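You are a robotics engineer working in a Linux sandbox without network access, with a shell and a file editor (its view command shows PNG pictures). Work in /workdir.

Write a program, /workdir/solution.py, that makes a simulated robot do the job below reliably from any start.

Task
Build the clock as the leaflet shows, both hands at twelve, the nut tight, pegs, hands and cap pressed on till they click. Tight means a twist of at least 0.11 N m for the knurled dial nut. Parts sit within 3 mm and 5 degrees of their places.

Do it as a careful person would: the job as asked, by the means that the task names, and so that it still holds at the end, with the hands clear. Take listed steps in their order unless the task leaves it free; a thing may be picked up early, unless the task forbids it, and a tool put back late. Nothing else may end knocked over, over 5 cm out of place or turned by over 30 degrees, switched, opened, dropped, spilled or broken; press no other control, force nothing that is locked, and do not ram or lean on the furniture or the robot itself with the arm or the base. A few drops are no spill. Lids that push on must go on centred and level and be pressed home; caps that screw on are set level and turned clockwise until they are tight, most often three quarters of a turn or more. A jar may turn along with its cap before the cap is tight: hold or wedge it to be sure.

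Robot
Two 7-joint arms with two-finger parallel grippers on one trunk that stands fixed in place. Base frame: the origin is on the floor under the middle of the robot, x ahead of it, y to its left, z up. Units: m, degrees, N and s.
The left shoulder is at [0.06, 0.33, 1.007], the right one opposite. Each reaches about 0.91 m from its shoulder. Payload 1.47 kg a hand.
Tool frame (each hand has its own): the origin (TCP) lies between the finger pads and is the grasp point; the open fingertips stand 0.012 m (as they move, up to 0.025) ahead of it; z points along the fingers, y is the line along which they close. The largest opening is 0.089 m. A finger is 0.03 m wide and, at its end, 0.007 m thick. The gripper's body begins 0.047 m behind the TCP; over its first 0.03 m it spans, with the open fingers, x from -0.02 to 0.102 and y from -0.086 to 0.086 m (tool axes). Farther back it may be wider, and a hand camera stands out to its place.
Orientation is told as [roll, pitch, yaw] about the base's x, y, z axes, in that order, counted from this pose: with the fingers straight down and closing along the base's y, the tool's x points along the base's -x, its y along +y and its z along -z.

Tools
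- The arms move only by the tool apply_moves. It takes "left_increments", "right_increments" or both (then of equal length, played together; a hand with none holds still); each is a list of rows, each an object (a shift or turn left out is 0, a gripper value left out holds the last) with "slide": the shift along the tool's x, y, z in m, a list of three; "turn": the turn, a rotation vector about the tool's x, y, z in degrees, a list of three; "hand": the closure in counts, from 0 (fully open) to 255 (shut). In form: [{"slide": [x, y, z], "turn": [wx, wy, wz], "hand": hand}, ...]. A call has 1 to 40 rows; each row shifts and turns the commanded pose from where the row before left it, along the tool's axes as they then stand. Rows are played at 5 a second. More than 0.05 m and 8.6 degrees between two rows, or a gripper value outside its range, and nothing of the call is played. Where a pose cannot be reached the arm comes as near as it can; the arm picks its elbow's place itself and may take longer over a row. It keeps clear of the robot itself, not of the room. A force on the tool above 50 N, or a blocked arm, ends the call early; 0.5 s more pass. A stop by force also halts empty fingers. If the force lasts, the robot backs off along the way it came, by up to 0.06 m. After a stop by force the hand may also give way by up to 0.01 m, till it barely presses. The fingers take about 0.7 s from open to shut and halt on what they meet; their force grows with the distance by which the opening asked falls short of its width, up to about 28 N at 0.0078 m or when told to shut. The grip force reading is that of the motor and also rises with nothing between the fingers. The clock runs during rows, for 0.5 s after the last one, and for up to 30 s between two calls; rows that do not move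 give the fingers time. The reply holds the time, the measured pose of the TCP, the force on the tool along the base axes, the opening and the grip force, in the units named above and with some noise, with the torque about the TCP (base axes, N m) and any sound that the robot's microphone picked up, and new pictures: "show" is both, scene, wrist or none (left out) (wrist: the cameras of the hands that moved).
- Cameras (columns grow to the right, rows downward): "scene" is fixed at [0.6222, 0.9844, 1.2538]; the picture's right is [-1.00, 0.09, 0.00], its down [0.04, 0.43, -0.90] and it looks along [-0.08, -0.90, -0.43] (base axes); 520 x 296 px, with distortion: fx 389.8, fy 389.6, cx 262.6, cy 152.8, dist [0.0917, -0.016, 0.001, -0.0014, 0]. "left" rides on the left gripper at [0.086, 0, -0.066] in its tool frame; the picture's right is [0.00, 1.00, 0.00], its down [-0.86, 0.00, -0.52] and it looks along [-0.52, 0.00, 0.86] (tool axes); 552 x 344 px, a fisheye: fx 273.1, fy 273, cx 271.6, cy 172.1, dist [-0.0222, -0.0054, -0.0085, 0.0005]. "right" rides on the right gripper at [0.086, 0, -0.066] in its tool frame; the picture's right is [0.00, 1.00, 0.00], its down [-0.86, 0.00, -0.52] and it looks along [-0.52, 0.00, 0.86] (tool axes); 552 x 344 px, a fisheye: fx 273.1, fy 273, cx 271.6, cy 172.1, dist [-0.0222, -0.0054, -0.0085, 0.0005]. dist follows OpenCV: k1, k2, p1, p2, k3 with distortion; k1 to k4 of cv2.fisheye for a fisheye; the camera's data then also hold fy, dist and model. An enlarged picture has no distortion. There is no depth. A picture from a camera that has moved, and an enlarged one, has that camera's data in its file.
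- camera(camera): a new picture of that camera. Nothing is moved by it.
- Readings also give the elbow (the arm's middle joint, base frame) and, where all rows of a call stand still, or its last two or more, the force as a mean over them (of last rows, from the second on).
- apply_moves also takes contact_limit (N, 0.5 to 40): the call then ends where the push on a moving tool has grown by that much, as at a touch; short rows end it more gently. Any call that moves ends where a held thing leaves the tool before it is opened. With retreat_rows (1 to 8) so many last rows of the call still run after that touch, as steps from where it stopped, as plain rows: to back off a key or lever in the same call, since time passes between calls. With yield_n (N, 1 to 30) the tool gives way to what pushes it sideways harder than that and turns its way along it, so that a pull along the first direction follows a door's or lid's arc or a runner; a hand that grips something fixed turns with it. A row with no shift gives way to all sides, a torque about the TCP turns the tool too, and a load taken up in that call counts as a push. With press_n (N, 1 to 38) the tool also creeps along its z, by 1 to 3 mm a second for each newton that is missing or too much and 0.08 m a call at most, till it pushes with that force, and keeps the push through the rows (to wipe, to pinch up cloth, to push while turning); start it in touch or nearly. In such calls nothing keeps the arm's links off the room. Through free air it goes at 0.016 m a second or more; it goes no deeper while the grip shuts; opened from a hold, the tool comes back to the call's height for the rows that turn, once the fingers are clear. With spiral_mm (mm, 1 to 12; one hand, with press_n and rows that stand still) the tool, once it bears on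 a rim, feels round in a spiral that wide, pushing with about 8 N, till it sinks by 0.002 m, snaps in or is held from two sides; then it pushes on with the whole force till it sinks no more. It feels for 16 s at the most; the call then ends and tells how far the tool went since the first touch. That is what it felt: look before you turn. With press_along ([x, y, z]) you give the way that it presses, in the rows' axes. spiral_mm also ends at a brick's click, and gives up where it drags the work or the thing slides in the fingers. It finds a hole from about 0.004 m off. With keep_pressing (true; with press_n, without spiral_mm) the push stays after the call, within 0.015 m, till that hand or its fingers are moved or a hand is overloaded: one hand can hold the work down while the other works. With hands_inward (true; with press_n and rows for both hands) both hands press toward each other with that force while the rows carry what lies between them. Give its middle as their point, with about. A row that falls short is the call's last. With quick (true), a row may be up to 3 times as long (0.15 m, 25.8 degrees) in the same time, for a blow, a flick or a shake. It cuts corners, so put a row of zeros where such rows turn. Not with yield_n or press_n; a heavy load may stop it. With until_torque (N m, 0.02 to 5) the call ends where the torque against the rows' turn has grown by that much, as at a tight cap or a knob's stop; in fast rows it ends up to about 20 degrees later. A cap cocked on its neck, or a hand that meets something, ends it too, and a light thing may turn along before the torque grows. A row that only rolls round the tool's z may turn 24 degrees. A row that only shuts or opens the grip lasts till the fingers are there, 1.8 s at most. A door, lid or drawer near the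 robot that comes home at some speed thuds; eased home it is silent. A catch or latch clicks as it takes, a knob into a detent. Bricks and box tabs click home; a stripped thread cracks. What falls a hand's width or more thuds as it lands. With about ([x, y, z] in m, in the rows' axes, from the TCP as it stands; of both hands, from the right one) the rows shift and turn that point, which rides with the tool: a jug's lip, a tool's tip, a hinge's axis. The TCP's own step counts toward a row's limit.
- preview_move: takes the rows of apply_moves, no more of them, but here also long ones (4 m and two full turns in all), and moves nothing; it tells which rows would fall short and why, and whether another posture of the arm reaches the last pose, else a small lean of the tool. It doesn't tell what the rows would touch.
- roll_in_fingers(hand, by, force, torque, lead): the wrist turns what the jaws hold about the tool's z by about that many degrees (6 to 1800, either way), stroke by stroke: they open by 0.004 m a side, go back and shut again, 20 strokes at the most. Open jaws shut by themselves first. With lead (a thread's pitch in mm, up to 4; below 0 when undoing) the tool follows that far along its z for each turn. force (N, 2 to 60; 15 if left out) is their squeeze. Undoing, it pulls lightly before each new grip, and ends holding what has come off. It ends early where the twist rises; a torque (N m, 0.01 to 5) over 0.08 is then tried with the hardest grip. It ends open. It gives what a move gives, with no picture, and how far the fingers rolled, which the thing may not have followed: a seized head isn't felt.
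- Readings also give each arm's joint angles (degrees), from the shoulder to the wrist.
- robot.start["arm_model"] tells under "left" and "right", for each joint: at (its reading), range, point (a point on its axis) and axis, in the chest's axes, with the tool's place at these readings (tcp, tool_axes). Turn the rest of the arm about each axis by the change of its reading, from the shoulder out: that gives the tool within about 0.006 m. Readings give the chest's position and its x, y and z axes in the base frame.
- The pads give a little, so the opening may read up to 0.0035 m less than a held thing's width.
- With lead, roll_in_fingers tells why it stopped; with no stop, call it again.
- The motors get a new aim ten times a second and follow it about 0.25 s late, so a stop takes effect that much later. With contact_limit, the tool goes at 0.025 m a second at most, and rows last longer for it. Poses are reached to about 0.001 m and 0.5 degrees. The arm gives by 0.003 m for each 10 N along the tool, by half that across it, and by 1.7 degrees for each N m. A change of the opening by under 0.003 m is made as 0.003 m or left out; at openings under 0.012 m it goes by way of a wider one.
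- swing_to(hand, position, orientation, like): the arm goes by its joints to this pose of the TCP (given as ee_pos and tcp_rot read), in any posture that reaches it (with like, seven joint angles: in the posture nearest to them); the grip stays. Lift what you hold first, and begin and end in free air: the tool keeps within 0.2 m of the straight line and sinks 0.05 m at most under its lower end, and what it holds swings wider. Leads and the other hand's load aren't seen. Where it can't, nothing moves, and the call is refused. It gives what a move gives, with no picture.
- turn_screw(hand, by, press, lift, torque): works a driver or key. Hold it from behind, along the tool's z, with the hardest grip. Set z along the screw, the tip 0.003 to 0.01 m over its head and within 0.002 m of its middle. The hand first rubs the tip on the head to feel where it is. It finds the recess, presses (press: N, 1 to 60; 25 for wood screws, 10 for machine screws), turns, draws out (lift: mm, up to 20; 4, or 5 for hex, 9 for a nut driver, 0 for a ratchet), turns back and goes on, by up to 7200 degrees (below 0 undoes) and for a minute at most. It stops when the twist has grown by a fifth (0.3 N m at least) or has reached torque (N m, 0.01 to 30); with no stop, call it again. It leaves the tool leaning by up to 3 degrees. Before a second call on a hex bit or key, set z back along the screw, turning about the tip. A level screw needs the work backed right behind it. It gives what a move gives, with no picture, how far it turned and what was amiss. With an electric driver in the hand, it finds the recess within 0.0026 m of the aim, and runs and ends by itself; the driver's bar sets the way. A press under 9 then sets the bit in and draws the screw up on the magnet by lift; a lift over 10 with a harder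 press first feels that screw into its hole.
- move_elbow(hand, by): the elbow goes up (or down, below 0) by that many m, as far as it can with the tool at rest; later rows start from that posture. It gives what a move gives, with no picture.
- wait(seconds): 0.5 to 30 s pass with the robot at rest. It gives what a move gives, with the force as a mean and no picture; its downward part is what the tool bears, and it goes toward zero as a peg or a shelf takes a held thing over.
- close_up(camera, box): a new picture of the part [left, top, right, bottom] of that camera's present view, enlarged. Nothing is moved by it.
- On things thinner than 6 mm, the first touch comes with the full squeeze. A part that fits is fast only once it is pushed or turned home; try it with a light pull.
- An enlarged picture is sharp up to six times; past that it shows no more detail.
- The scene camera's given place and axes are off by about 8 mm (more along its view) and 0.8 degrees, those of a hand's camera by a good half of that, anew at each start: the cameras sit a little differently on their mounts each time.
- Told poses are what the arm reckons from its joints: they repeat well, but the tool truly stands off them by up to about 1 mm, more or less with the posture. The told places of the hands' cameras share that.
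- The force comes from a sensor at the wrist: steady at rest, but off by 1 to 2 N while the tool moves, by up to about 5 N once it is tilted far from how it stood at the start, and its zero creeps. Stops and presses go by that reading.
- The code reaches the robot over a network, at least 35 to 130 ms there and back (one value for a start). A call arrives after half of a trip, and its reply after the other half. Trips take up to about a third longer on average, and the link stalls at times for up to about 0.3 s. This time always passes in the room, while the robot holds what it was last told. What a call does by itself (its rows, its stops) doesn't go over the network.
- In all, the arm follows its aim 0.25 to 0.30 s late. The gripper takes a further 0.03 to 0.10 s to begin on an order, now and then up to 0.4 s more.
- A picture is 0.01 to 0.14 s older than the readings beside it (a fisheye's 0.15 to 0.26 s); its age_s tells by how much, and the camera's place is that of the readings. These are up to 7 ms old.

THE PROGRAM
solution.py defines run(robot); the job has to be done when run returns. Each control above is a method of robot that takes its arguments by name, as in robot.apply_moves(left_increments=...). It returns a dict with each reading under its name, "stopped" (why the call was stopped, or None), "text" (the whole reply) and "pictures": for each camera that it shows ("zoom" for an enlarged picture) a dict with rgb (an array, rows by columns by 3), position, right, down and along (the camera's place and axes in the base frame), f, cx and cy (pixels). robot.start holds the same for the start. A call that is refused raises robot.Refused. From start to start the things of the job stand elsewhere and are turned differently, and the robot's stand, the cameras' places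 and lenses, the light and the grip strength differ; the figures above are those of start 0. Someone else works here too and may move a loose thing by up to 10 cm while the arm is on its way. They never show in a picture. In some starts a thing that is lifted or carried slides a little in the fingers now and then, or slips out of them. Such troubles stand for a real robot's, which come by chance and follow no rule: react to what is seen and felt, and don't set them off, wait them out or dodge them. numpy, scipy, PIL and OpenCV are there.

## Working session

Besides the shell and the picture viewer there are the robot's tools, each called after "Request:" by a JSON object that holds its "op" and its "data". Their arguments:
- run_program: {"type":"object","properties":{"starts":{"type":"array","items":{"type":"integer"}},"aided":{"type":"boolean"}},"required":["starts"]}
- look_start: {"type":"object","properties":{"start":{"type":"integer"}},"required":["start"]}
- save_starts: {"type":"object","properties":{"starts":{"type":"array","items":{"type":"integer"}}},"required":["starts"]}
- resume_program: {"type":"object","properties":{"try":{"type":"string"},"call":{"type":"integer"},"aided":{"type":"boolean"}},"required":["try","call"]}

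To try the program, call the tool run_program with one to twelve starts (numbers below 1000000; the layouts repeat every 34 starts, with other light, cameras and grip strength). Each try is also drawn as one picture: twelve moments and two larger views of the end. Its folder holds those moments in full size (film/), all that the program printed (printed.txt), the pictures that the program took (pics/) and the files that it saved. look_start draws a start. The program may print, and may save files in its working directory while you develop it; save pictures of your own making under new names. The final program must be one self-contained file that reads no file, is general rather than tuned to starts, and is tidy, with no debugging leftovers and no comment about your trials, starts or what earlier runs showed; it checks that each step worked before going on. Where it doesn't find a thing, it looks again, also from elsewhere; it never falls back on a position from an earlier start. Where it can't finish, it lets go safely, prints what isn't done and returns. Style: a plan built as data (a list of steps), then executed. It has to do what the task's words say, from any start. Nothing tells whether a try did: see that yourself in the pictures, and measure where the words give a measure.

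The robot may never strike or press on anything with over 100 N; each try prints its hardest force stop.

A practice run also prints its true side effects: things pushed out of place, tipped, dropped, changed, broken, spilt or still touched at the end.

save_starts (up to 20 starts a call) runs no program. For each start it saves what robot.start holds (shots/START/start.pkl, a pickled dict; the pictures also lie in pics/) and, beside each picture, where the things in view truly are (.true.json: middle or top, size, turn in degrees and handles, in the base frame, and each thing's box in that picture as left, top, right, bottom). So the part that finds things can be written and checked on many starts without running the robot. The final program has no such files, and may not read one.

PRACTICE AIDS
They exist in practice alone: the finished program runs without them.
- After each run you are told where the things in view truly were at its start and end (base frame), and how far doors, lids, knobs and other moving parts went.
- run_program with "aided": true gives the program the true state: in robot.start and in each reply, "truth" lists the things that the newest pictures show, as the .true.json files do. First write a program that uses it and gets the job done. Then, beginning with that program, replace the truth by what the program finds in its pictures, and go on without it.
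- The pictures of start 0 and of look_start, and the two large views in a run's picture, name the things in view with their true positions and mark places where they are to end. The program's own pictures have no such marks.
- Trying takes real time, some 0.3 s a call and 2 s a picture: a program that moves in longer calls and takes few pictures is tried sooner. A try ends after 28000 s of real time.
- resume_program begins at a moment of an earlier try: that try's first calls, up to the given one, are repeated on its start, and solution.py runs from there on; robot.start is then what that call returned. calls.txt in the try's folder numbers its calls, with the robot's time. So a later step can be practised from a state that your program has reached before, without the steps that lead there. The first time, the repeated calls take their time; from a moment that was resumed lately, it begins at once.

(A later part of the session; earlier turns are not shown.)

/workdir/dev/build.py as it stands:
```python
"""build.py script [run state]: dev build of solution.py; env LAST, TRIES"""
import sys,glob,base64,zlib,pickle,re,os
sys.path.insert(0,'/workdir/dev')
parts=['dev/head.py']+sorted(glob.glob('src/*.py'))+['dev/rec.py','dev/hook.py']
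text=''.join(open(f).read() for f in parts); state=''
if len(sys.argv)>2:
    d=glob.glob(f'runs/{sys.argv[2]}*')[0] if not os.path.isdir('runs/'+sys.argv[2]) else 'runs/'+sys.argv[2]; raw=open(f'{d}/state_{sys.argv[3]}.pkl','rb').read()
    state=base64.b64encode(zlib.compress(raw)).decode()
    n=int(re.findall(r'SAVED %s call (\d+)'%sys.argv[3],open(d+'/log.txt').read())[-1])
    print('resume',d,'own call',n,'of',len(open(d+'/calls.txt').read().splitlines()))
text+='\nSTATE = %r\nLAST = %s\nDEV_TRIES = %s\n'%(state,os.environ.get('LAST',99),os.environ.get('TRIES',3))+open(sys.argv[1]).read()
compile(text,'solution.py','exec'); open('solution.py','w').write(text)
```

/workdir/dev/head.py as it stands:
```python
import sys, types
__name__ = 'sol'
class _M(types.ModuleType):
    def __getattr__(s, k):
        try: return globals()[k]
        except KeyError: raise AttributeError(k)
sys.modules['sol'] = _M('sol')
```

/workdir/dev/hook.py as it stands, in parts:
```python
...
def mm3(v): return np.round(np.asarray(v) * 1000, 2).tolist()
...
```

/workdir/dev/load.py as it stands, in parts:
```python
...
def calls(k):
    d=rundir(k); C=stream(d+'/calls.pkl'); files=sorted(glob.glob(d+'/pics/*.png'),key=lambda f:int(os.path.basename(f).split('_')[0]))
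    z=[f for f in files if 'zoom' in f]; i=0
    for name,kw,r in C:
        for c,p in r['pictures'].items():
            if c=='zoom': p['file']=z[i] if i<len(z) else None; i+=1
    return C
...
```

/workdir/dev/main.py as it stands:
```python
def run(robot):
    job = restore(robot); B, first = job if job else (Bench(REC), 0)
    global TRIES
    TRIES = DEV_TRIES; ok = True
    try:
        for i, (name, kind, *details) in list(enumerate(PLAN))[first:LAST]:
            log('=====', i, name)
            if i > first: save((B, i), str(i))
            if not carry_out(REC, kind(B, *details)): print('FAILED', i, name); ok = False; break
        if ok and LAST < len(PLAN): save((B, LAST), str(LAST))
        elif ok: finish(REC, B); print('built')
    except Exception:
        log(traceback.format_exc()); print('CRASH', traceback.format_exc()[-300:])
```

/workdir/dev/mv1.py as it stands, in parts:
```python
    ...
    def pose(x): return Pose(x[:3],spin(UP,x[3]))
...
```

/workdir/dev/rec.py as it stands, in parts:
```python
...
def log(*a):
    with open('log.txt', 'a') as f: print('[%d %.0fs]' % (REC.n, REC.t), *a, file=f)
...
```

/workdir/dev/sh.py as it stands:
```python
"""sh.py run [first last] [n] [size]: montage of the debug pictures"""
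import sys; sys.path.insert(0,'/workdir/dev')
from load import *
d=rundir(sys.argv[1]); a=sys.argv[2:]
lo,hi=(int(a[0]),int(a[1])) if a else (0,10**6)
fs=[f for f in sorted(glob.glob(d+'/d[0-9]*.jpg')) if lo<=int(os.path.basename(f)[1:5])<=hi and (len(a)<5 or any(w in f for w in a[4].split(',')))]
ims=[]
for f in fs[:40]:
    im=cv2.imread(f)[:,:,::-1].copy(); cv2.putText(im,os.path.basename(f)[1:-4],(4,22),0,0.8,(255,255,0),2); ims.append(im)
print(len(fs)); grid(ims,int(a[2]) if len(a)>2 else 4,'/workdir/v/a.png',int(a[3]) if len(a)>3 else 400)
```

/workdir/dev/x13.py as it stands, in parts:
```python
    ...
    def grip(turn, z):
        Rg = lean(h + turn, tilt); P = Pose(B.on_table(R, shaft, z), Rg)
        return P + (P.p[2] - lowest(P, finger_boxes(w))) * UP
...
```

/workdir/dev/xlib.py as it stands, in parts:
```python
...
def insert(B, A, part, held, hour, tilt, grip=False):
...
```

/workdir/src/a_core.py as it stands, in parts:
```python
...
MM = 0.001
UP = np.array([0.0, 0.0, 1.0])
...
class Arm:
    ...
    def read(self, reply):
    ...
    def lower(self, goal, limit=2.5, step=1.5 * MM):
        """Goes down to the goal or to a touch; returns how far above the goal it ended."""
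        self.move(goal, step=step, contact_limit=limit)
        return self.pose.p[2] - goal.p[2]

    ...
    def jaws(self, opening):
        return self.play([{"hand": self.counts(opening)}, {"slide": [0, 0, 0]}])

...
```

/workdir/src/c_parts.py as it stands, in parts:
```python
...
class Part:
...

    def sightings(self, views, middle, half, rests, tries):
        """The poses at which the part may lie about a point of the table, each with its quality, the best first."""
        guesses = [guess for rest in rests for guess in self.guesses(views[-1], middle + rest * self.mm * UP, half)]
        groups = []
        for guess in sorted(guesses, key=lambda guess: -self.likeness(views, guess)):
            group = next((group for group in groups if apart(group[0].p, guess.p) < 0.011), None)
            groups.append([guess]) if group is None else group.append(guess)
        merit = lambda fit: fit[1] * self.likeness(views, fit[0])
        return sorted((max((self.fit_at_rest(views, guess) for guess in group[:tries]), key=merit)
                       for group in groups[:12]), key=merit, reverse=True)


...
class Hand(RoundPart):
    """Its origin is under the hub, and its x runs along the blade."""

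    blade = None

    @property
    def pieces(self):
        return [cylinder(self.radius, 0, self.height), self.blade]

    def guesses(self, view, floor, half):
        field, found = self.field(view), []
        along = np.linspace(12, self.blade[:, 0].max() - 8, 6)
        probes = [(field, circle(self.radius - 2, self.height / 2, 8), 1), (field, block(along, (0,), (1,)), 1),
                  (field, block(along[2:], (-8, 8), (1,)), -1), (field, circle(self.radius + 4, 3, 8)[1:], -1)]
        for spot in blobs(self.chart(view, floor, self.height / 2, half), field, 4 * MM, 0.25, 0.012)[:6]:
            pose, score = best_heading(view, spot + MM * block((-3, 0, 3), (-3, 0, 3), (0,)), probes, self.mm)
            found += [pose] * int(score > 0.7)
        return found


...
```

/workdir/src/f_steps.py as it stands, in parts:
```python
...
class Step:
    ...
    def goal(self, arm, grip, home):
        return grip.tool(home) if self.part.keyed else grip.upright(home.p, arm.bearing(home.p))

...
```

```bash
cd /workdir && python - <<'E'
import re
p='src/c_parts.py'; s=open(p).read()
s=s.replace('''    def sightings(self, views, middle, half, rests, tries):
        """The poses at which the part may lie about a point of the table, each with its quality, the best first."""
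        guesses = [guess for rest in rests for guess in self.guesses(views[-1], middle + rest * self.mm * UP, half)]
''','''    def sightings(self, views, middle, half, rests, tries, may_rest=lambda pose, rest: True):
        """The poses at which the part may lie about a point of the table, each with its quality, the best first."""
        guesses = [guess for rest in rests for guess in self.guesses(views[-1], middle + rest * self.mm * UP, half)
                   if may_rest(guess, rest)]
''')
s=s.replace('''    blade = None
''','''    blade, keyed = None, True
''')
open(p,'w').write(s)
E
cat dev/rec.py dev/load.py; TRIES=2 python dev/build.py dev/main.py; ls runs | tail -5; cat runs/034_start8/log.txt | head -30
```

```text
# ---- development harness
import pickle, time, traceback, base64, zlib
np.set_printoptions(precision=4, suppress=True, linewidth=170)
_LOG = []
def log(*a):
    with open('log.txt', 'a') as f: print('[%d %.0fs]' % (REC.n, REC.t), *a, file=f)
def keep(tag, **kw):
    with open('keep.pkl', 'ab') as f: pickle.dump(dict(tag=tag, n=REC.n, npic=REC.npic, **kw), f)
class Recorder:
    def __init__(s, robot, n=0):
        s._r = robot; s.start = robot.start; s.Refused = robot.Refused; s.n = n; s.npic = 0; s.t = 0; s.truth = {}; s.last = None
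        s._put('start', {}, robot.start)
    def _put(s, name, kw, reply):
        r = {k: v for k, v in reply.items() if k != 'pictures'}
        r['pictures'] = {c: {k: v for k, v in p.items() if k != 'rgb'} for c, p in reply.get('pictures', {}).items()}
        s.npic += len(r['pictures']); s.t = reply.get('time', s.t); s.last = reply
        if reply.get('pictures'):
            for t in reply.get('truth', []): s.truth[t['name'], tuple(t['centre'])] = t
        with open('calls.pkl', 'ab') as f: pickle.dump((name, kw, r), f)
    def __getattr__(s, name):
        if name.startswith('__'): raise AttributeError(name)
        def call(**kw):
            try: reply = getattr(s._r, name)(**kw)
            except s.Refused as e:
                s.n += 1; s._put(name, kw, {'refused': str(e)}); log('REFUSED', name, e); raise
            s.n += 1; s._put(name, kw, reply)
            return reply
        return call
    def __reduce__(s): return (_rec, ())
def _rec(): return REC
def things(name): return [t for t in REC.truth.values() if name in t['name']]
def said(reply):
    return [l for l in reply['text'].split('\n') if l.strip() and not l.startswith(('left_', 'right_', 'time', 'chest', 'left joints', 'right joints'))]
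import pickle,glob,cv2,numpy as np,os
def stream(f):
    out=[]
    if not os.path.exists(f): return out
    with open(f,'rb') as h:
        while True:
            try: out.append(pickle.load(h))
            except EOFError: return out
def rundir(k): return glob.glob(f'/workdir/runs/{k}*')[0] if not os.path.isdir(str(k)) else k
def calls(k):
    d=rundir(k); C=stream(d+'/calls.pkl'); files=sorted(glob.glob(d+'/pics/*.png'),key=lambda f:int(os.path.basename(f).split('_')[0]))
    z=[f for f in files if 'zoom' in f]; i=0
    for name,kw,r in C:
        for c,p in r['pictures'].items():
            if c=='zoom': p['file']=z[i] if i<len(z) else None; i+=1
    return C
def rgb(p): return cv2.imread(p['file'])[:,:,::-1].copy()
def program():
    import sys,types
    g={'__name__':'sol'}
    for f in sorted(glob.glob('/workdir/src/*.py')): exec(compile(open(f).read(),f,'exec'),g)
    m=types.ModuleType('sol'); m.__dict__.update(g); sys.modules['sol']=m; m._rec=lambda:None
    return g
def kept(k):
    C=calls(k); out=stream(rundir(k)+'/keep.pkl')
    for e in out:
        p=C[e['n']][2].get('pictures',{}).get('zoom') if e['n']<len(C) else None
        e['pic']=p
        e['reading']=[c[2] for c in C[:e['n']+1] if 'time' in c[2]][-1]
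    return out
def grid(ims,n,out,size=None):
    ims=[np.ascontiguousarray(np.clip(i,0,255).astype(np.uint8)) for i in ims]
    if size: ims=[cv2.resize(i,(size,size*i.shape[0]//i.shape[1]),interpolation=cv2.INTER_AREA) for i in ims]
    h=max(i.shape[0] for i in ims); w=max(i.shape[1] for i in ims)
    ims=[cv2.copyMakeBorder(i,0,h-i.shape[0],0,w-i.shape[1],0) for i in ims]
    while len(ims)%n: ims.append(ims[0]*0)
    cv2.imwrite(out,np.vstack([np.hstack(ims[i:i+n]) for i in range(0,len(ims),n)])[:,:,::-1])
class Data:
    """views of a survey run"""
    def __init__(s,run,g):
        s.g=g; s.K=kept(run); s.cal=[e for e in s.K if e['tag']=='calib'][0]['out']; s.grey={}
        for side in('left','right'):
            e=[e for e in s.K if e['tag']=='case' and e['side']==side][0]
            s.grey[side]=1; v=s.view(e); ring=s.cal[side][0]
            px=v.pixels(ring[:3]+g['circle'](0.088,-0.024)); px=px[v.shows(px)].astype(int)
            m=np.median(v.rgb[px[:,1],px[:,0]],axis=0); s.grey[side]=m/m.mean()
        s.ring=s.cal['right'][0]; s.k=s.ring[3]/0.06
    def table(s,side): return s.cal[side][0][2]-0.0236*s.k
    def view(s,e):
        g=s.g; p=dict(e['pic']); p['rgb']=rgb(p); side=e['side']; r=e['reading']
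        R=g['Rotation'].from_euler('xyz',r[side+'_tcp_rot'],degrees=True).as_matrix()@g['FINGERS_DOWN']
        return g['View'](p,g['told_pose'](p).nudged(s.cal[side][1]),s.grey[side],[(g['Pose'](r[side+'_ee_pos'],R),r[side+'_opening'])])
    def of(s,tag,name='',side=None): return [e for e in s.K if e['tag']==tag and name in e.get('thing',{}).get('name','') and side in(None,e['side'])]
def draw(g,view,groups,zoom=1,crop=None):
    im=cv2.resize(np.clip(view.rgb,0,255).astype(np.uint8),None,fx=zoom,fy=zoom,interpolation=cv2.INTER_CUBIC); allp=[]
    for pieces in groups:
        ends,sh,n=g['outline'](view,pieces,3.0)
        px=(view.pixels(g['between'](pieces,ends,sh))+0.5)*zoom-0.5; allp.append((view.pixels(np.vstack(pieces))+0.5)*zoom)
        for p in px:
            x,y=np.round(p).astype(int)
            if 0<=x<im.shape[1] and 0<=y<im.shape[0]: im[y,x]=(255,255,255); im[y,max(x-1,0)]=(0,0,0)
    if crop:
        c=(np.vstack(allp).min(0)+np.vstack(allp).max(0))/2; im=cv2.getRectSubPix(im,(crop,crop),tuple(np.round(c)))
    return im
def survey(d,g):
    D=pickle.load(open(d+'/data.pkl','rb'))
    def view(e):
        p=dict(e['pic']); p['rgb']=cv2.imdecode(p['rgb'],1); v=g['View'](p,e['pose'],e['grey'],e['hands']); v.spot=e['spot']; return v
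    D['view']=view; return D
033_start2
033_start8
034_start10
034_start2
034_start8
[0 0s] ===== 0 find the case
[26 29s] calibrated left ([671.6, -24.88, 743.81], [0.0, 0.0, 2.6]) 0.0010278703730969227
[53 58s] calibrated right ([671.31, -23.7, 744.32], [0.0, 0.0, 2.7]) 0.001027075491166196
[54 59s] ===== 1 clear the table round the case
[54 59s] SAVED 1 call 54
[57 62s] Traceback (most recent call last):
  File "solution.py", line 2098, in run
    if not carry_out(REC, kind(B, *details)): print('FAILED', i, name); ok = False; break
           ~~~~~~~~~^^^^^^^^^^^^^^^^^^^^^^^^
  File "solution.py", line 1997, in carry_out
    step.place()
    ~~~~~~~~~~^^
  File "solution.py", line 1628, in place
    bench, self.moved = self.bench, self.strays()
                                    ~~~~~~~~~~~^^
  File "solution.py", line 1624, in strays
    for spot in bench.spot(arm, view, part, bench.right.clock.p + [0, -0.1, 0])
                ~~~~~~~~~~^^^^^^^^^^^^^^^^^^^^^^^^^^^^^^^^^^^^^^^^^^^^^^^^^^^^^
  File "solution.py", line 1300, in spot
    for pose, quality in part.sightings([view], self.on_table(arm, middle), 0.14, rests, 1,
                         ~~~~~~~~~~~~~~^^^^^^^^^^^^^^^^^^^^^^^^^^^^^^^^^^^^^^^^^^^^^^^^^^^^
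                                        lambda pose, rest: rest in self.rests_at(arm, part, pose.p)):
                                        ^^^^^^^^^^^^^^^^^^^^^^^^^^^^^^^^^^^^^^^^^^^^^^^^^^^^^^^^^^^^
TypeError: Part.sightings() takes 6 positional arguments but 7 were given
```

Request:
{"op": "run_program", "data": {"starts": [10]}}

```text
start 10: the program ran to its end; ended at 274 s after 196 calls; force stops 0; side effects: none; picture: runs/035_start10/film.png
truly, at the start (base frame, m): clock case middle [0.746, -0.105, 0.756], turned -89.0 degrees; clock movement middle [0.618, 0.176, 0.772], turned -82.0 degrees; printed clock dial middle [0.745, 0.272, 0.781], turned -82.0 degrees; rubber washer middle [0.595, 0.26, 0.755], turned -82.0 degrees; brass washer middle [0.585, 0.332, 0.755], turned -82.0 degrees; teal hour peg middle [0.605, -0.337, 0.752], turned -8.0 degrees; teal hour peg middle [0.61, -0.378, 0.751], turned 22.0 degrees; orange hour peg middle [0.663, -0.331, 0.751], turned -51.0 degrees; teal hour peg middle [0.685, -0.247, 0.758], turned -88.0 degrees; teal hour peg middle [0.61, -0.256, 0.751], turned -29.0 degrees; orange hour peg middle [0.727, -0.226, 0.751], turned 35.0 degrees; teal hour peg middle [0.663, -0.274, 0.751], turned 29.0 degrees; teal hour peg middle [0.655, -0.422, 0.751], turned -81.0 degrees; orange hour peg middle [0.729, -0.385, 0.751], turned -22.0 degrees; teal hour peg middle [0.71, -0.296, 0.751], turned -85.0 degrees; teal hour peg middle [0.756, -0.322, 0.751], turned -81.0 degrees
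truly, at the end (base frame, m): clock case middle [0.746, -0.105, 0.756], turned -89.0 degrees; clock movement middle [0.733, -0.105, 0.773], turned -89.0 degrees; printed clock dial middle [0.745, 0.272, 0.781], turned -82.0 degrees; rubber washer middle [0.595, 0.261, 0.755], turned -79.0 degrees; brass washer middle [0.585, 0.332, 0.755], turned -82.0 degrees; teal hour peg middle [0.605, -0.337, 0.752], turned -8.0 degrees; teal hour peg middle [0.61, -0.378, 0.751], turned 22.0 degrees; orange hour peg middle [0.663, -0.331, 0.751], turned -51.0 degrees; teal hour peg middle [0.685, -0.247, 0.758], turned -88.0 degrees; teal hour peg middle [0.61, -0.256, 0.751], turned -29.0 degrees; orange hour peg middle [0.727, -0.226, 0.751], turned 35.0 degrees; teal hour peg middle [0.663, -0.274, 0.751], turned 29.0 degrees; teal hour peg middle [0.655, -0.422, 0.751], turned -81.0 degrees; orange hour peg middle [0.729, -0.385, 0.751], turned -22.0 degrees; teal hour peg middle [0.71, -0.296, 0.751], turned -85.0 degrees; teal hour peg middle [0.756, -0.322, 0.751], turned -81.0 degrees
  trouble: the part does not sit in its place
  trouble: the part does not sit in its place
FAILED 3 put the rubber washer on the shaft
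```

```bash
cd /workdir; cat runs/035_start10/log.txt; python dev/sh.py 035 0 999 5 320
```

```text
[0 0s] ===== 0 find the case
[26 31s] calibrated left ([727.7, -105.75, 739.95], [0.0, 0.0, 1.0]) 0.0010270404570286301
[53 62s] calibrated right ([729.54, -105.87, 739.99], [0.0, 0.0, 1.0]) 0.0010372530842869617
[54 63s] ===== 1 clear the table round the case
[54 63s] SAVED 1 call 54
[57 67s]   spot teal peg [759.36, -322.56, 752.23] 1.0 27.4
[57 67s]   spot teal peg [665.99, -276.06, 752.23] 0.98 26.1
[57 67s]   spot teal peg [713.42, -296.42, 752.23] 1.0 24.1
[57 67s]   spot teal peg [607.41, -339.27, 752.23] 0.87 25.9
[57 67s]   spot teal peg [685.54, -249.4, 754.51] 1.0 18.5
[57 67s]   spot teal peg [608.79, -258.38, 746.21] 0.88 18.2
[57 67s]   spot teal peg [605.7, -348.19, 746.21] 0.52 14.2
[57 67s]   spot orange peg [728.37, -225.79, 746.21] 0.98 31.1
[57 67s]   spot orange peg [664.18, -334.07, 746.21] 0.83 28.5
[57 67s]   spot orange peg [633.3, -299.76, 754.51] 1.0 22.5
[57 67s]   spot orange peg [625.93, -307.04, 746.21] 0.67 20.2
[57 67s]   spot orange peg [672.41, -325.66, 752.23] 0.54 17.3
[57 67s]   spot orange peg [704.68, -68.16, 770.69] 0.37 10.6
[57 67s]   spot orange peg [690.96, -69.57, 752.23] 0.36 9.8
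[57 67s]   spot orange peg [768.26, -69.61, 752.23] 0.35 7.2
[57 67s]   spot orange peg [757.5, -70.32, 770.69] 0.3 8.1
[57 67s] ===== 2 put the movement in the case
[57 67s] SAVED 2 call 57
[62 74s]   spot movement [613.03, 175.82, 745.96] 0.77 41.9
[73 87s] inspect movement ([612.49, 174.84, 744.42], [-0.2, -0.4, 8.5]) tilt 0 0.62 43.2
[76 92s] close [0.16, -0.11, 0.0] 0.63 w 52.9 cost 0.34 ([-12.98, -0.0, 32.67], [172.1, -0.1, 52.0])
[81 100s] picked [-0.02, 0.76, 0.33] w 54.1 [-0.8  0.   1.8]
[86 107s] clock left [-0.17, -0.04, 0.0] 0.96
[89 111s] in hand [0.01, 0.16, 0.09] [0.  0.7 0.3] 0.65
[93 119s] feel [0.0, 0.0, 0.0] [0.21, 0.62, 1.82] through 4.5
[99 127s] clock left [0.3, 0.1, 0.0] 0.94
[100 127s] sits ([0.19, 0.17, -1.13], [-0.0, -0.0, 0.2]) 0.56 48.8
[100 127s] ===== 3 put the rubber washer on the shaft
[100 127s] SAVED 3 call 100
[103 131s]   spot rubber washer [595.89, 260.04, 754.99] 1.0 20.1
[103 131s]   spot rubber washer [759.07, 185.49, 739.95] 0.61 9.8
[103 131s]   spot rubber washer [554.81, 365.71, 754.99] 0.28 12.4
[103 131s]   spot rubber washer [754.21, 273.63, 754.99] 0.34 7.6
[103 131s]   spot rubber washer [730.72, 351.56, 739.95] 0.2 7.7
[103 131s]   spot rubber washer [508.23, 369.9, 739.95] 0.0 0.0
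[103 131s]   spot rubber washer [482.15, 172.72, 739.95] 0.0 0.0
[103 131s]   spot rubber washer [587.17, 332.66, 739.95] 0.37 -0.2
[114 146s] inspect rubber washer ([595.19, 260.45, 753.47], [1.6, -0.6, 0.4]) tilt 2 0.88 19.9
[117 150s] close [0.04, -0.03, -0.0] 1.0 w 24.9 cost 0.00 ([-13.23, 0.0, 23.22], [-162.2, 10.1, -66.3])
[121 157s] picked [0.07, 0.63, 0.65] w 24.0 [-1.4  0.3  1.6]
[126 163s] shaft [-0.34, 0.9, -0.0] 0.65
[130 172s] feel [0.0, 0.0, 0.0] [-0.23, -0.17, 1.28] through 13.5
[140 193s] ram 0 -0.42038281713724235
[145 200s] clock right [-0.28, 0.07, 0.0] 0.96
[146 200s] sits ([0.16, -0.24, 0.15], [0.0, 0.0, -0.1]) 0.02 0.3
[146 200s] TROUBLE the part does not sit in its place
[150 204s] clock right [-0.15, 0.1, 0.0] 0.96
[151 204s] sits ([-0.12, 0.26, -0.13], [-0.0, -0.0, 0.1]) 0.01 0.5
[164 220s] inspect rubber washer ([595.3, 260.88, 753.06], [0.8, -0.4, 0.3]) tilt 1 0.89 19.4
[167 224s] close [-0.15, 0.54, 0.01] 1.0 w 24.9 cost 0.00 ([-13.23, 0.0, 23.22], [-162.8, 10.5, -66.9])
[170 229s] picked [0.16, -0.03, -0.84] w 24.0 [-1.   0.4  1.3]
[175 236s] shaft [-0.06, 0.98, -0.0] 0.64
[181 247s] feel [0.0, 0.0, 0.0] [-1.95, 0.93, -0.91] through 13.5
[190 267s] ram 0 -0.5203828171372313
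[195 273s] clock right [0.45, -0.26, 0.0] 0.97
[196 273s] sits ([0.25, 0.25, -0.12], [-0.0, 0.0, -0.1]) 0.01 0.5
[196 273s] TROUBLE the part does not sit in its place
20
```

View /workdir/v/a.png

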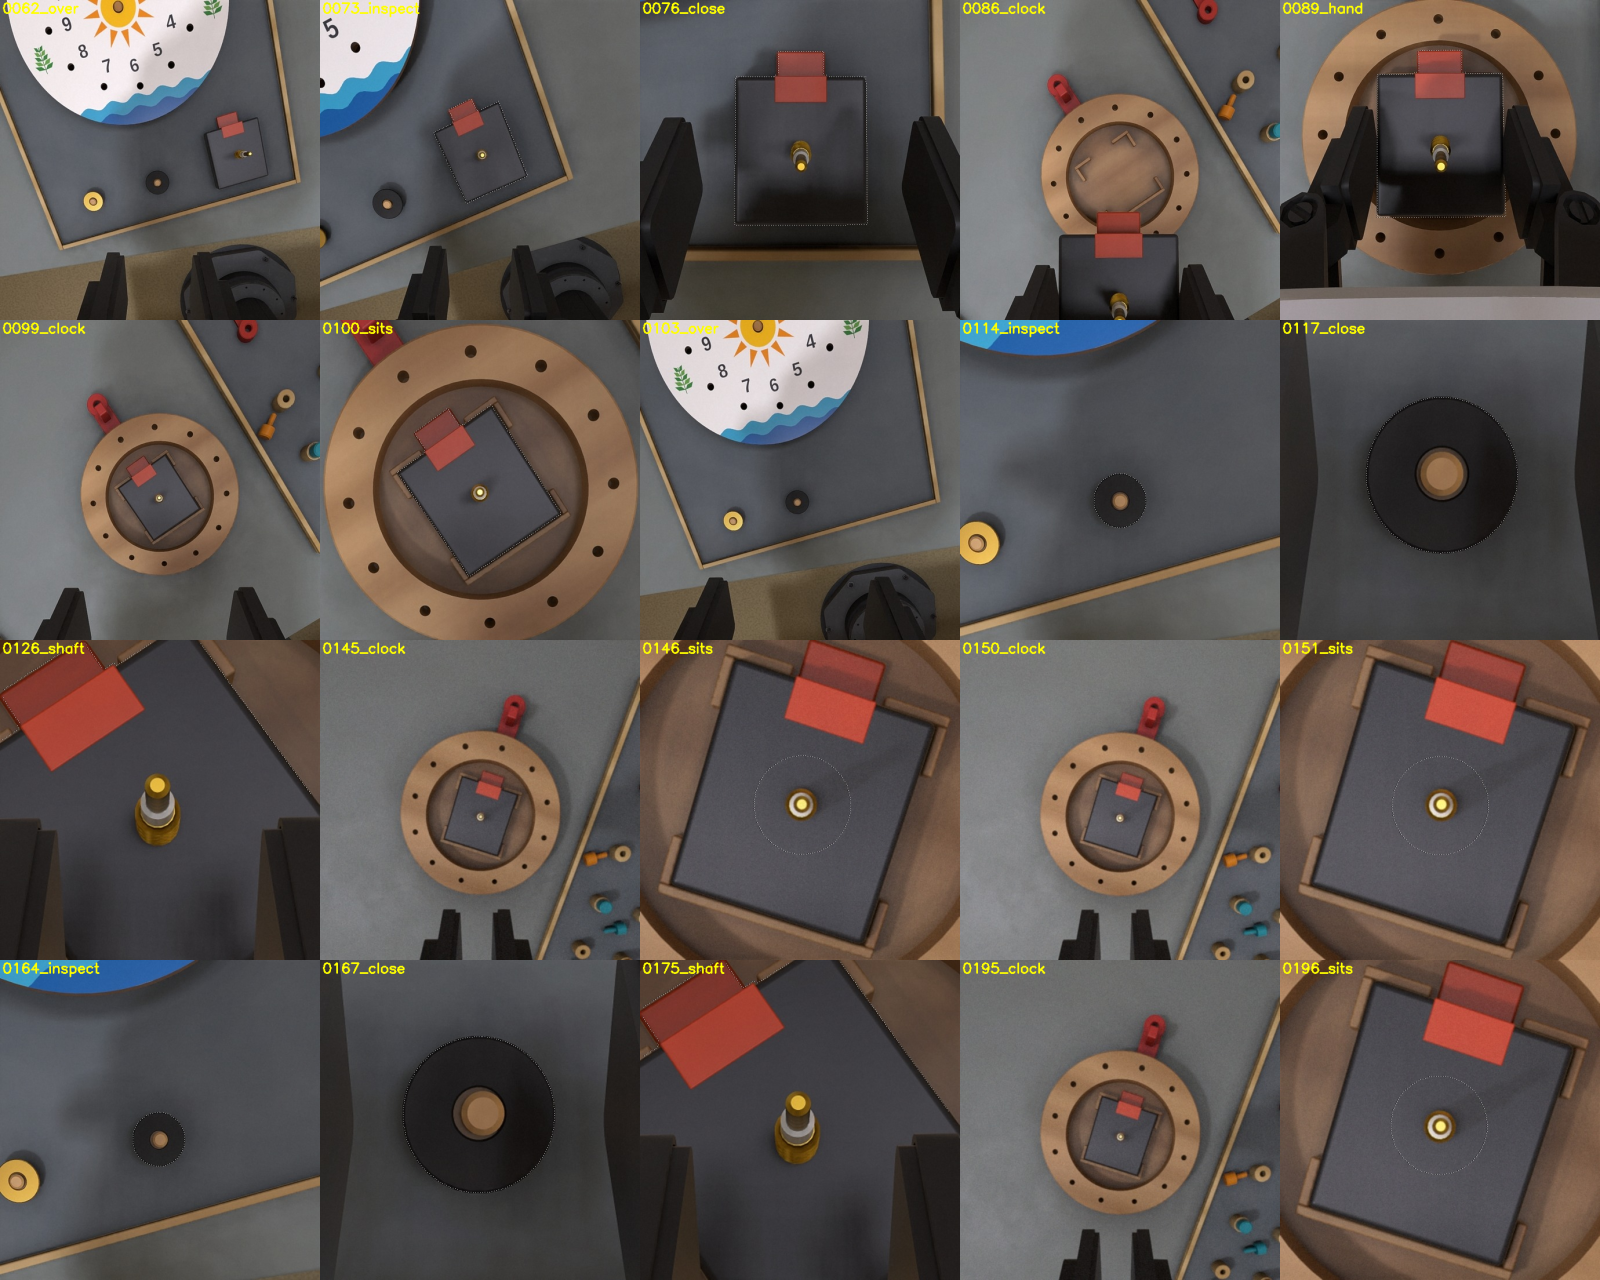

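```bash
cd /workdir && cat dev/mv.py; python dev/mv.py 035 116 123 left; grep -l rubber dev/x*.py; grep -n -i -A14 "rubber" dev/x7.py dev/x8.py | head -80; python - <<'E'
import json,glob
for s in (8,10,11,0,2):
    for f in glob.glob(f'/workdir/shots/{s}/pics/*scene*.true.json'):
        T=json.load(open(f)); T=T['things'] if isinstance(T,dict) and 'things' in T else T
        print(s,[(t['name'],t.get('size')) for t in T if 'washer' in t['name'] or 'dial' in t['name']])
E
```

```text
"""mv.py run first last side: commanded and achieved steps"""
import sys; sys.path.insert(0,'/workdir/dev')
from load import *
g=program(); globals().update({k:v for k,v in g.items() if k!='__name__'})
np.set_printoptions(precision=2,suppress=True,linewidth=190)
C=calls(sys.argv[1]); s=sys.argv[4]; last=None
for i,(n,kw,r) in enumerate(C):
    if s+'_ee_pos' not in r: continue
    P=Pose(r[s+'_ee_pos'],Rotation.from_euler('xyz',r[s+'_tcp_rot'],degrees=True).as_matrix()@FINGERS_DOWN)
    if int(sys.argv[2])<=i<=int(sys.argv[3]) and s+'_increments' in kw:
        Q=last
        for row in kw[s+'_increments']: Q=Q.nudged(np.r_[row.get('slide',[0,0,0]),np.radians(row.get('turn',[0,0,0]))])
        print(i,'cmd',(Q.p-last.p)*1000,'err',(P.p-Q.p)*1000,Q.turn_to(P),'F',r[s+'_force'],r[s+'_joint angles'],(r['stopped'] or '')[:60])
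    last=P
116 cmd [  0.28  -0.53 -56.75] err [-0.18 -0.77 -0.25] [-0.07  0.1  -0.03] F [-1.4, 0.3, 1.5] [5.1, 23.1, 2.7, 146.0, 1.4, -34.1, -1.8] 
118 cmd [  0.23   0.77 -16.75] err [0.37 0.13 0.55] [ 0.17  0.11 -0.28] F [-1.4, 0.4, 1.3] [7.2, 26.5, 0.1, 145.1, -0.4, -36.7, 0.1] 
119 cmd [-0.22 -0.08 -0.33] err [ 0.22  0.08 -0.57] [-0.25  0.07  0.19] F [-1.5, 0.5, 1.4] [6.6, 26.7, 0.3, 145.0, -1.4, -36.8, 0.2] 
120 cmd [ -0.37  -0.13 -17.65] err [0.17 0.83 0.65] [ 0.13 -0.29 -0.14] F [-1.3, 0.2, 1.9] [7.0, 30.1, 0.1, 143.9, -0.5, -38.7, 0.0] 
121 cmd [0. 0. 0.] err [-0.1 -0.2  0. ] [0. 0. 0.] F [-1.4, 0.3, 1.6] [7.0, 30.1, 0.1, 143.9, -0.5, -38.7, 0.0] 
122 cmd [ 0.  0. 18.] err [ 0.2  0.1 -0.1] [0. 0. 0.] F [-1.4, 0.5, 1.4] [7.0, 26.2, 0.1, 145.1, -0.6, -36.0, 0.0] 
123 cmd [ 0.    0.   76.18] err [-0.5   0.1  -0.58] [0. 0. 0.] F [-1.3, 0.5, 1.3] [6.6, 10.7, 0.4, 147.6, -1.1, -23.0, 0.5] 
8 [('printed clock dial', [0.183, 0.184, 0.004]), ('rubber washer', [0.025, 0.024, 0.002]), ('brass washer', [0.021, 0.02, 0.002])]
10 [('printed clock dial', [0.183, 0.183, 0.004]), ('rubber washer', [0.025, 0.024, 0.002]), ('brass washer', [0.021, 0.02, 0.002])]
11 [('printed clock dial', [0.194, 0.195, 0.004]), ('rubber washer', [0.027, 0.025, 0.002]), ('brass washer', [0.023, 0.021, 0.002])]
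0 [('printed clock dial', [0.179, 0.18, 0.004]), ('rubber washer', [0.025, 0.023, 0.002]), ('brass washer', [0.021, 0.02, 0.002]), ('knurled dial nut', [0.02, 0.019, 0.008])]
2 [('printed clock dial', [0.195, 0.196, 0.004]), ('rubber washer', [0.027, 0.026, 0.002]), ('brass washer', [0.023, 0.022, 0.002])]
```

```bash
cd /workdir && grep -n -i "rubber" dev/*.py | head -20; python - <<'E'
import sys; sys.path.insert(0,'/workdir/dev')
from load import *
C=calls('035')
for i in list(range(116,132))+list(range(166,173)):
    n,kw,r=C[i]
    if 'left_opening' in r: print(i,n,r['left_opening'],r['left_grasp_force'],[x.get('hand') for x in kw.get('left_increments',[]) if 'hand' in x], r['left_ee_pos'], r['left_tcp_rot'])
E
```

```text
dev/dim1.py:29:go('rubber','left',[(lambda v:-v.light,lambda d:[cylinder(d[0],0,d[1])])],[0.544,0.331,14,0,11.7,1.9],[2*MM,2*MM,2,1,1,1],'r t')
dev/e2.py:16:    for n,r in (('clock movement',0.05),('rubber washer',0.025),('brass washer',0.025),('printed clock dial',0.11)):
dev/f1.py:8:    for cls,name in((Movement,'movement'),(RubberWasher,'rubber'),(BrassWasher,'brass')):
dev/s1.py:25:    names = [(L, n) for n in ('movement', 'rubber', 'brass', 'printed')] + [(R, n) for n in ('nut', 'cap', 'short', 'long')]
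dev/s3.py:13:             (L, 'movement', [0.56, 0.239, 0.765], .05), (L, 'rubber', [0.544, 0.331, 0.75], .022), (L, 'brass', [0.538, 0.407, 0.75], .022), (L, 'dial', [0.704, 0.333, 0.77], .11)]
dev/x2.py:32:    part = RubberWasher(u); pose = find(B, L, part, [0.56, 0.34])
dev/x3.py:3:    part = RubberWasher(u); pose = find(B, L, part, [0.56, 0.34])
116 apply_moves 0.034 0.0 [158] [0.588, 0.2606, 0.814] [0.1, 45.1, 172.6]
118 apply_moves 0.034 0.1 [] [0.5886, 0.2615, 0.7978] [0.1, 45.1, 172.6]
119 apply_moves 0.034 0.0 [] [0.5886, 0.2615, 0.7969] [0.1, 45.1, 172.1]
120 apply_moves 0.034 0.1 [] [0.5884, 0.2622, 0.7799] [0.0, 44.7, 172.4]
121 apply_moves 0.024 0.1 [187] [0.5883, 0.262, 0.7799] [0.0, 44.7, 172.4]
122 apply_moves 0.024 0.1 [] [0.5885, 0.2621, 0.7978] [0.0, 44.7, 172.4]
123 apply_moves 0.024 0.0 [] [0.588, 0.2622, 0.8734] [0.0, 44.7, 172.4]
124 swing_to 0.024 0.1 [] [0.6975, -0.0856, 0.874] [-0.1, 44.6, 147.0]
125 apply_moves 0.024 0.0 [] [0.6968, -0.085, 0.835] [-0.1, 44.6, 146.5]
127 apply_moves 0.024 0.1 [] [0.7214, -0.1013, 0.8354] [-0.1, 44.5, 147.0]
128 apply_moves 0.024 0.2 [] [0.722, -0.1002, 0.8303] [-0.1, 44.6, 147.0]
129 apply_moves 0.024 0.0 [] [0.7216, -0.1011, 0.8292] [0.3, 44.7, 146.9]
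130 apply_moves 0.024 0.1 [] [0.7215, -0.1012, 0.7955] [0.3, 44.7, 146.9]
131 apply_moves 0.0328 0.1 [160] [0.7215, -0.1012, 0.7958] [0.4, 44.2, 147.0]
166 apply_moves 0.0328 0.0 [158] [0.5875, 0.2622, 0.8136] [0.0, 44.8, 172.5]
168 apply_moves 0.0328 0.0 [] [0.5881, 0.2622, 0.7973] [0.0, 44.8, 172.5]
169 apply_moves 0.0328 0.0 [] [0.5883, 0.2625, 0.7779] [-0.2, 45.1, 172.7]
170 apply_moves 0.024 0.1 [187] [0.5883, 0.2623, 0.778] [-0.2, 45.1, 172.7]
171 apply_moves 0.024 0.1 [] [0.5887, 0.2623, 0.796] [-0.2, 45.0, 172.7]
172 apply_moves 0.024 0.0 [] [0.5881, 0.2621, 0.8744] [-0.2, 45.3, 172.7]
```

```bash
cd /workdir && cat dev/x3.py; sed -n 28,51p dev/x2.py; for r in runs/02[0-9]* runs/01[5-9]*; do grep -l "" $r/log.txt >/dev/null 2>&1 && grep -i -H "rubber\|squeeze\|jaws" $r/log.txt | head -12; done | cut -c1-220 | head -60
```

```text
def run(robot):
    B = restore(robot); L, R = B.left, B.right; u = B.mm; tilt = 45
    part = RubberWasher(u); pose = find(B, L, part, [0.56, 0.34])
    grasp = lambda pose: pinch(pose.p - 2.5 * MM * UP, L.bearing(pose.p), tilt, 23 * u)
    B.travel(L, grasp(pose) + 0.025 * UP, opening=0.033)
    pose = close_look(B, L, part, pose, 0.025)
    r = L.move(grasp(pose) + 0.008 * UP, grasp(pose), step=0.004, contact_limit=6); note(L, 'down', r)
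    r = L.jaws(24 * u - 0.0012); note(L, 'shut', r); log(r['left_grasp_force']); held = L.pose.inverse() @ Pose(pose.p, spin(UP, L.bearing(pose.p)))
    r = L.shift(0.012 * UP, step=0.003); r = L.shift(0.05 * UP, step=0.015, rest=3); note(L, 'up', r)
    shaft = B.on_clock(L)
    def goal(z):
        Rg = lean(L.bearing(L.clock.p), tilt); return Pose(B.on_table(L, shaft, z) - Rg @ held.p, Rg)
    r = B.travel(L, goal(66) + [0, 0.11, 0], clear=0.11); note(L, 'beside', r)
    held = hole_in_hand(L, held, u, lambda v: v.light)
    L.move(goal(66), rest=3); shaft = shaft_tip(B, L)
    r = L.move(goal(60), goal(41), step=0.004, contact_limit=3); note(L, 'thread', r); L.settle(goal(40), 0.4 * MM, 3); log(mm3(L.pose.p - goal(40).p))
    shaft_tip(B, L)
    way = [goal(37.5 - 0.3 * i) + min(0.25 * i, 1.2) * MM * level(55 * i) for i in range(18)]
    r = L.move(*way, goal(31), goal(25.5), step=0.002, contact_limit=3); note(L, 'thread', r); log(mm3(L.pose.p - goal(21.6).p))
    shaft_tip(B, L)
    L.jaws(0.036); L.shift(0.07 * UP, step=0.02, rest=3)
    L.move(L.aim(B.on_clock(L, z=30), 0.18, L.bearing(L.clock.p), 10, 0), rest=3)
    close_look(B, L, part, Pose(B.on_clock(L, z=22.2)), 0.03)
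    save(B, 'rub')
    L.jaws(0.064); L.shift(0.08 * UP, step=0.02)
    B.look_from(L, B.on_clock(L, z=20), 0.22); v = L.view(B.on_clock(L, z=20), 0.1); log(B.see_clock(L, v), pstr(L.clock))
    pose = close_look(B, L, part, L.clock + POCKET_FLOOR * u * UP, 0.05); log('in clock', pstr(L.clock.inverse() @ pose))
    save(B, 'mov')
    part = RubberWasher(u); pose = find(B, L, part, [0.56, 0.34])
    grasp = lambda pose: pinch(pose.p - 2.2 * MM * UP - 1.5 * MM * level(L.bearing(pose.p)), L.bearing(pose.p), tilt, 23 * u)
    B.travel(L, grasp(pose) + 0.025 * UP, opening=0.036)
    pose = close_look(B, L, part, pose, 0.025)
    r = L.move(grasp(pose) + 0.008 * UP, grasp(pose), step=0.004, contact_limit=6); note(L, 'down', r)
    r = L.jaws(23.7 * u - 0.002); note(L, 'shut', r); log(r['left_grasp_force']); held = L.pose.inverse() @ Pose(pose.p, spin(UP, L.bearing(pose.p)))
    held = in_hand(L, part, held, 0.025, (2, 2, 0.3, 2, 8, 0))
    r = L.shift(0.012 * UP, step=0.003); r = L.shift(0.05 * UP, step=0.015, rest=3); note(L, 'up', r)
    held = in_hand(L, part, held, 0.025, (2, 2, 0.3, 2, 8, 0))
    def goal(z):
        Rg = lean(L.bearing(L.clock.p), tilt); return Pose(B.on_clock(L, z=z) - Rg @ held.p, Rg)
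    B.travel(L, goal(66), clear=0.13)
    held = in_hand(L, part, held, 0.03, (2, 2, 0.3, 2, 8, 0))
    L.settle(goal(62)); r = L.move(goal(38), step=0.003, contact_limit=3); note(L, 'thread', r); L.settle(goal(38))
    in_hand(L, part, held, 0.025, (2, 2, 0.3, 2, 8, 0))
    r = L.move(goal(24.5), step=0.002, contact_limit=3); note(L, 'thread', r); log(mm3(L.pose.p - goal(21.6).p))
    in_hand(L, part, held, 0.025, (2, 2, 0.3, 2, 8, 0))
    L.jaws(0.036); L.shift(0.07 * UP, step=0.02, rest=3)
    close_look(B, L, part, Pose(B.on_clock(L, z=21.6)), 0.03)
    save(B, 'rub')
runs/016_start11/log.txt:[28 96s] found rubber washer ([544.96, 330.55, 753.23], [-0.0, 0.0, -0.3]) 1.0
runs/017_start11/log.txt:[38 136s] found rubber washer ([544.9, 330.29, 753.23], [0.0, 0.0, -0.0]) 0.9661016949152542
runs/018_start11/log.txt:[2 96s] found rubber washer ([545.13, 330.68, 753.23], [0.0, 0.0, -0.0]) 1.0
```

```bash
cd /workdir && for r in 016 017 018 019; do echo == $r; grep -A14 "found rubber" runs/${r}_start11/log.txt | cut -c1-200; done
```

```text
== 016
[28 96s] found rubber washer ([544.96, 330.55, 753.23], [-0.0, 0.0, -0.3]) 1.0
[30 98s] close ([544.87, 330.76, 753.24], [-0.0, -0.0, -0.1]) 0.92
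[31 101s] down p [545.5, 330.8, 780.3] F [0.5, -0.6, -0.5] w 35.6 None []
[32 102s] shut p [545.5, 330.8, 780.5] F [0.4, -0.6, -0.5] w 22.7 None []
[32 102s] 1.1
[33 102s] in hand ([-1.37, -0.3, 0.02], [-0.1, 5.1, -0.0]) 0.2948717948717949
[35 106s] up p [544.4, 330.6, 841.9] F [0.5, -0.9, -0.1] w 22.7 None []
[36 106s] in hand ([-0.47, 0.63, 0.06], [-0.1, 10.7, -0.0]) 0.5714285714285714
[38 110s] in hand ([0.12, 0.27, 0.02], [-0.1, 2.8, -0.0]) 0.4230769230769231
[42 116s] thread p [682.6, 5.7, 806.4] F [0.5, -0.1, 0.6] w 22.7 None []
[47 119s] in hand ([-0.01, 0.48, 0.01], [-0.1, -0.5, 0.0]) 0.44871794871794873
[48 122s] thread p [682.7, 6.1, 792.0] F [0.9, -0.6, 1.1] w 22.7 None []
[48 122s] [-0.15, 0.03, 3.81]
[49 122s] in hand ([-0.18, -0.99, 0.05], [0.0, 0.6, 0.0]) 0.35064935064935066
[52 125s] close ([679.91, 8.46, 761.04], [0.0, 0.0, -0.2]) 0.4444444444444444
== 017
[38 136s] found rubber washer ([544.9, 330.29, 753.23], [0.0, 0.0, -0.0]) 0.9661016949152542
[40 140s] close ([544.12, 330.65, 753.25], [0.0, 0.0, -0.1]) 1.0
[41 142s] down p [538.6, 330.3, 779.3] F [0.7, -0.8, -0.2] w 33.1 None []
[42 143s] shut p [538.6, 330.3, 779.3] F [0.7, -0.8, -0.3] w 26.3 None []
[42 143s] 0.2
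[43 143s] in hand ([0.39, -0.42, 0.11], [0.0, 0.7, 0.0]) 1.0
[45 147s] up p [538.3, 330.6, 841.3] F [0.7, -0.5, -0.5] w 26.3 None []
[47 150s] in hand ([0.0, 0.0, 0.0], [0.0, 0.0, 0.0]) 0.0
[49 152s] tip [0.08, -0.62, 1.92] 0.935064935064935
[57 162s] thread p [675.5, 10.8, 806.5] F [0.6, -0.7, -0.1] w 26.3 None []
[65 168s] in hand ([-0.76, 0.06, 0.01], [0.0, -0.0, -0.0]) 0.0196078431372549
[66 168s] tip [0.28, -0.04, 1.86] 0.9864864864864865
[67 171s] thread p [675.1, 11.6, 791.5] F [0.9, -0.7, 0.3] w 26.3 None []
[67 171s] [-0.53, 1.21, 4.55]
[68 171s] in hand ([0.0, 0.0, 0.0], [0.0, 0.0, 0.0]) 0.0
== 018
[2 96s] found rubber washer ([545.13, 330.68, 753.23], [0.0, 0.0, -0.0]) 1.0
[4 99s] close ([544.11, 330.74, 753.23], [0.0, -0.0, 0.1]) 0.983739837398374
[5 101s] down p [537.2, 331.2, 779.2] F [0.6, -0.7, -0.2] w 33.5 None []
[6 102s] shut p [537.2, 331.2, 779.3] F [0.5, -1.0, -0.2] w 23.0 None []
[6 102s] 1.0
[8 106s] up p [537.7, 331.7, 841.2] F [0.6, -1.2, -0.2] w 23.0 None []
[9 109s] beside p [675.4, 120.8, 836.3] F [0.6, -0.9, 0.3] w 23.0 None []
[10 109s] hole [1.2, 0.26, 4.71, 4.28] 1.0
[12 111s] tip [-0.11, -0.28, 1.9] 1.0
[13 114s] thread p [674.2, 11.6, 808.4] F [0.7, -0.9, 0.3] w 23.8 None []
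[14 114s] [0.25, 0.02, -0.14]
[15 114s] tip [-0.08, 0.53, 2.01] 0.7283950617283951
[16 121s] thread p [673.6, 11.5, 791.7] F [0.8, -0.8, 0.3] w 25.9 None []
[16 121s] [-0.25, 0.22, 4.58]
[17 121s] tip [0.11, 0.48, 1.94] 0.8987341772151899
== 019
```

```bash
cd /workdir && cat > dev/ed.py <<'E'
def sub(path, old, new, count=1):
    path='/workdir/src/'+[f for f in __import__('os').listdir('/workdir/src') if f.startswith(path)][0]
    s=open(path).read()
    assert s.count(old)>=1 and (count!=1 or s.count(old)==1), (path, s.count(old), old[:60])
    open(path,'w').write(s.replace(old,new))
E
python - <<'E'
import sys; sys.path.insert(0,'dev')
from ed import sub
sub('a','''            self.opening, self.joints = float(get("opening")), get("joint angles")
''','''            self.opening, self.squeeze = float(get("opening")), float(get("grasp_force"))
            self.joints = get("joint angles")
''')
sub('e','''arm.jaws(grip.width - 1.2 * MM if part.soft else 0)''','''arm.jaws(0.915 * grip.width if part.soft else 0)''')
sub('e','''        if arm.opening < max(0.5 * arm.grip.width, arm.grip.width - 6 * MM):''','''        if arm.opening < max(0.5 * arm.grip.width, arm.grip.width - 6 * MM) or arm.squeeze < 0.45:''')
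sub('e',''''w %.1f' % (arm.opening * 1000), arm.force)
        grip.held.p +=''',''''w %.1f' % (arm.opening * 1000), arm.force, arm.squeeze)
        grip.held.p +=''')
sub('f','''        log('ram', tilt, 1000 * arm.lower(goal + -1.5 * MM * UP, 4, 2.5 * MM) - 1.5)
''','''        arm.lower(goal + -1.5 * MM * UP, 4, 2.5 * MM)
        log('ram', tilt, mm3(arm.pose.p - goal.p))
''')
E
TRIES=2 python dev/build.py dev/main.py
```

```text
(no output)
```

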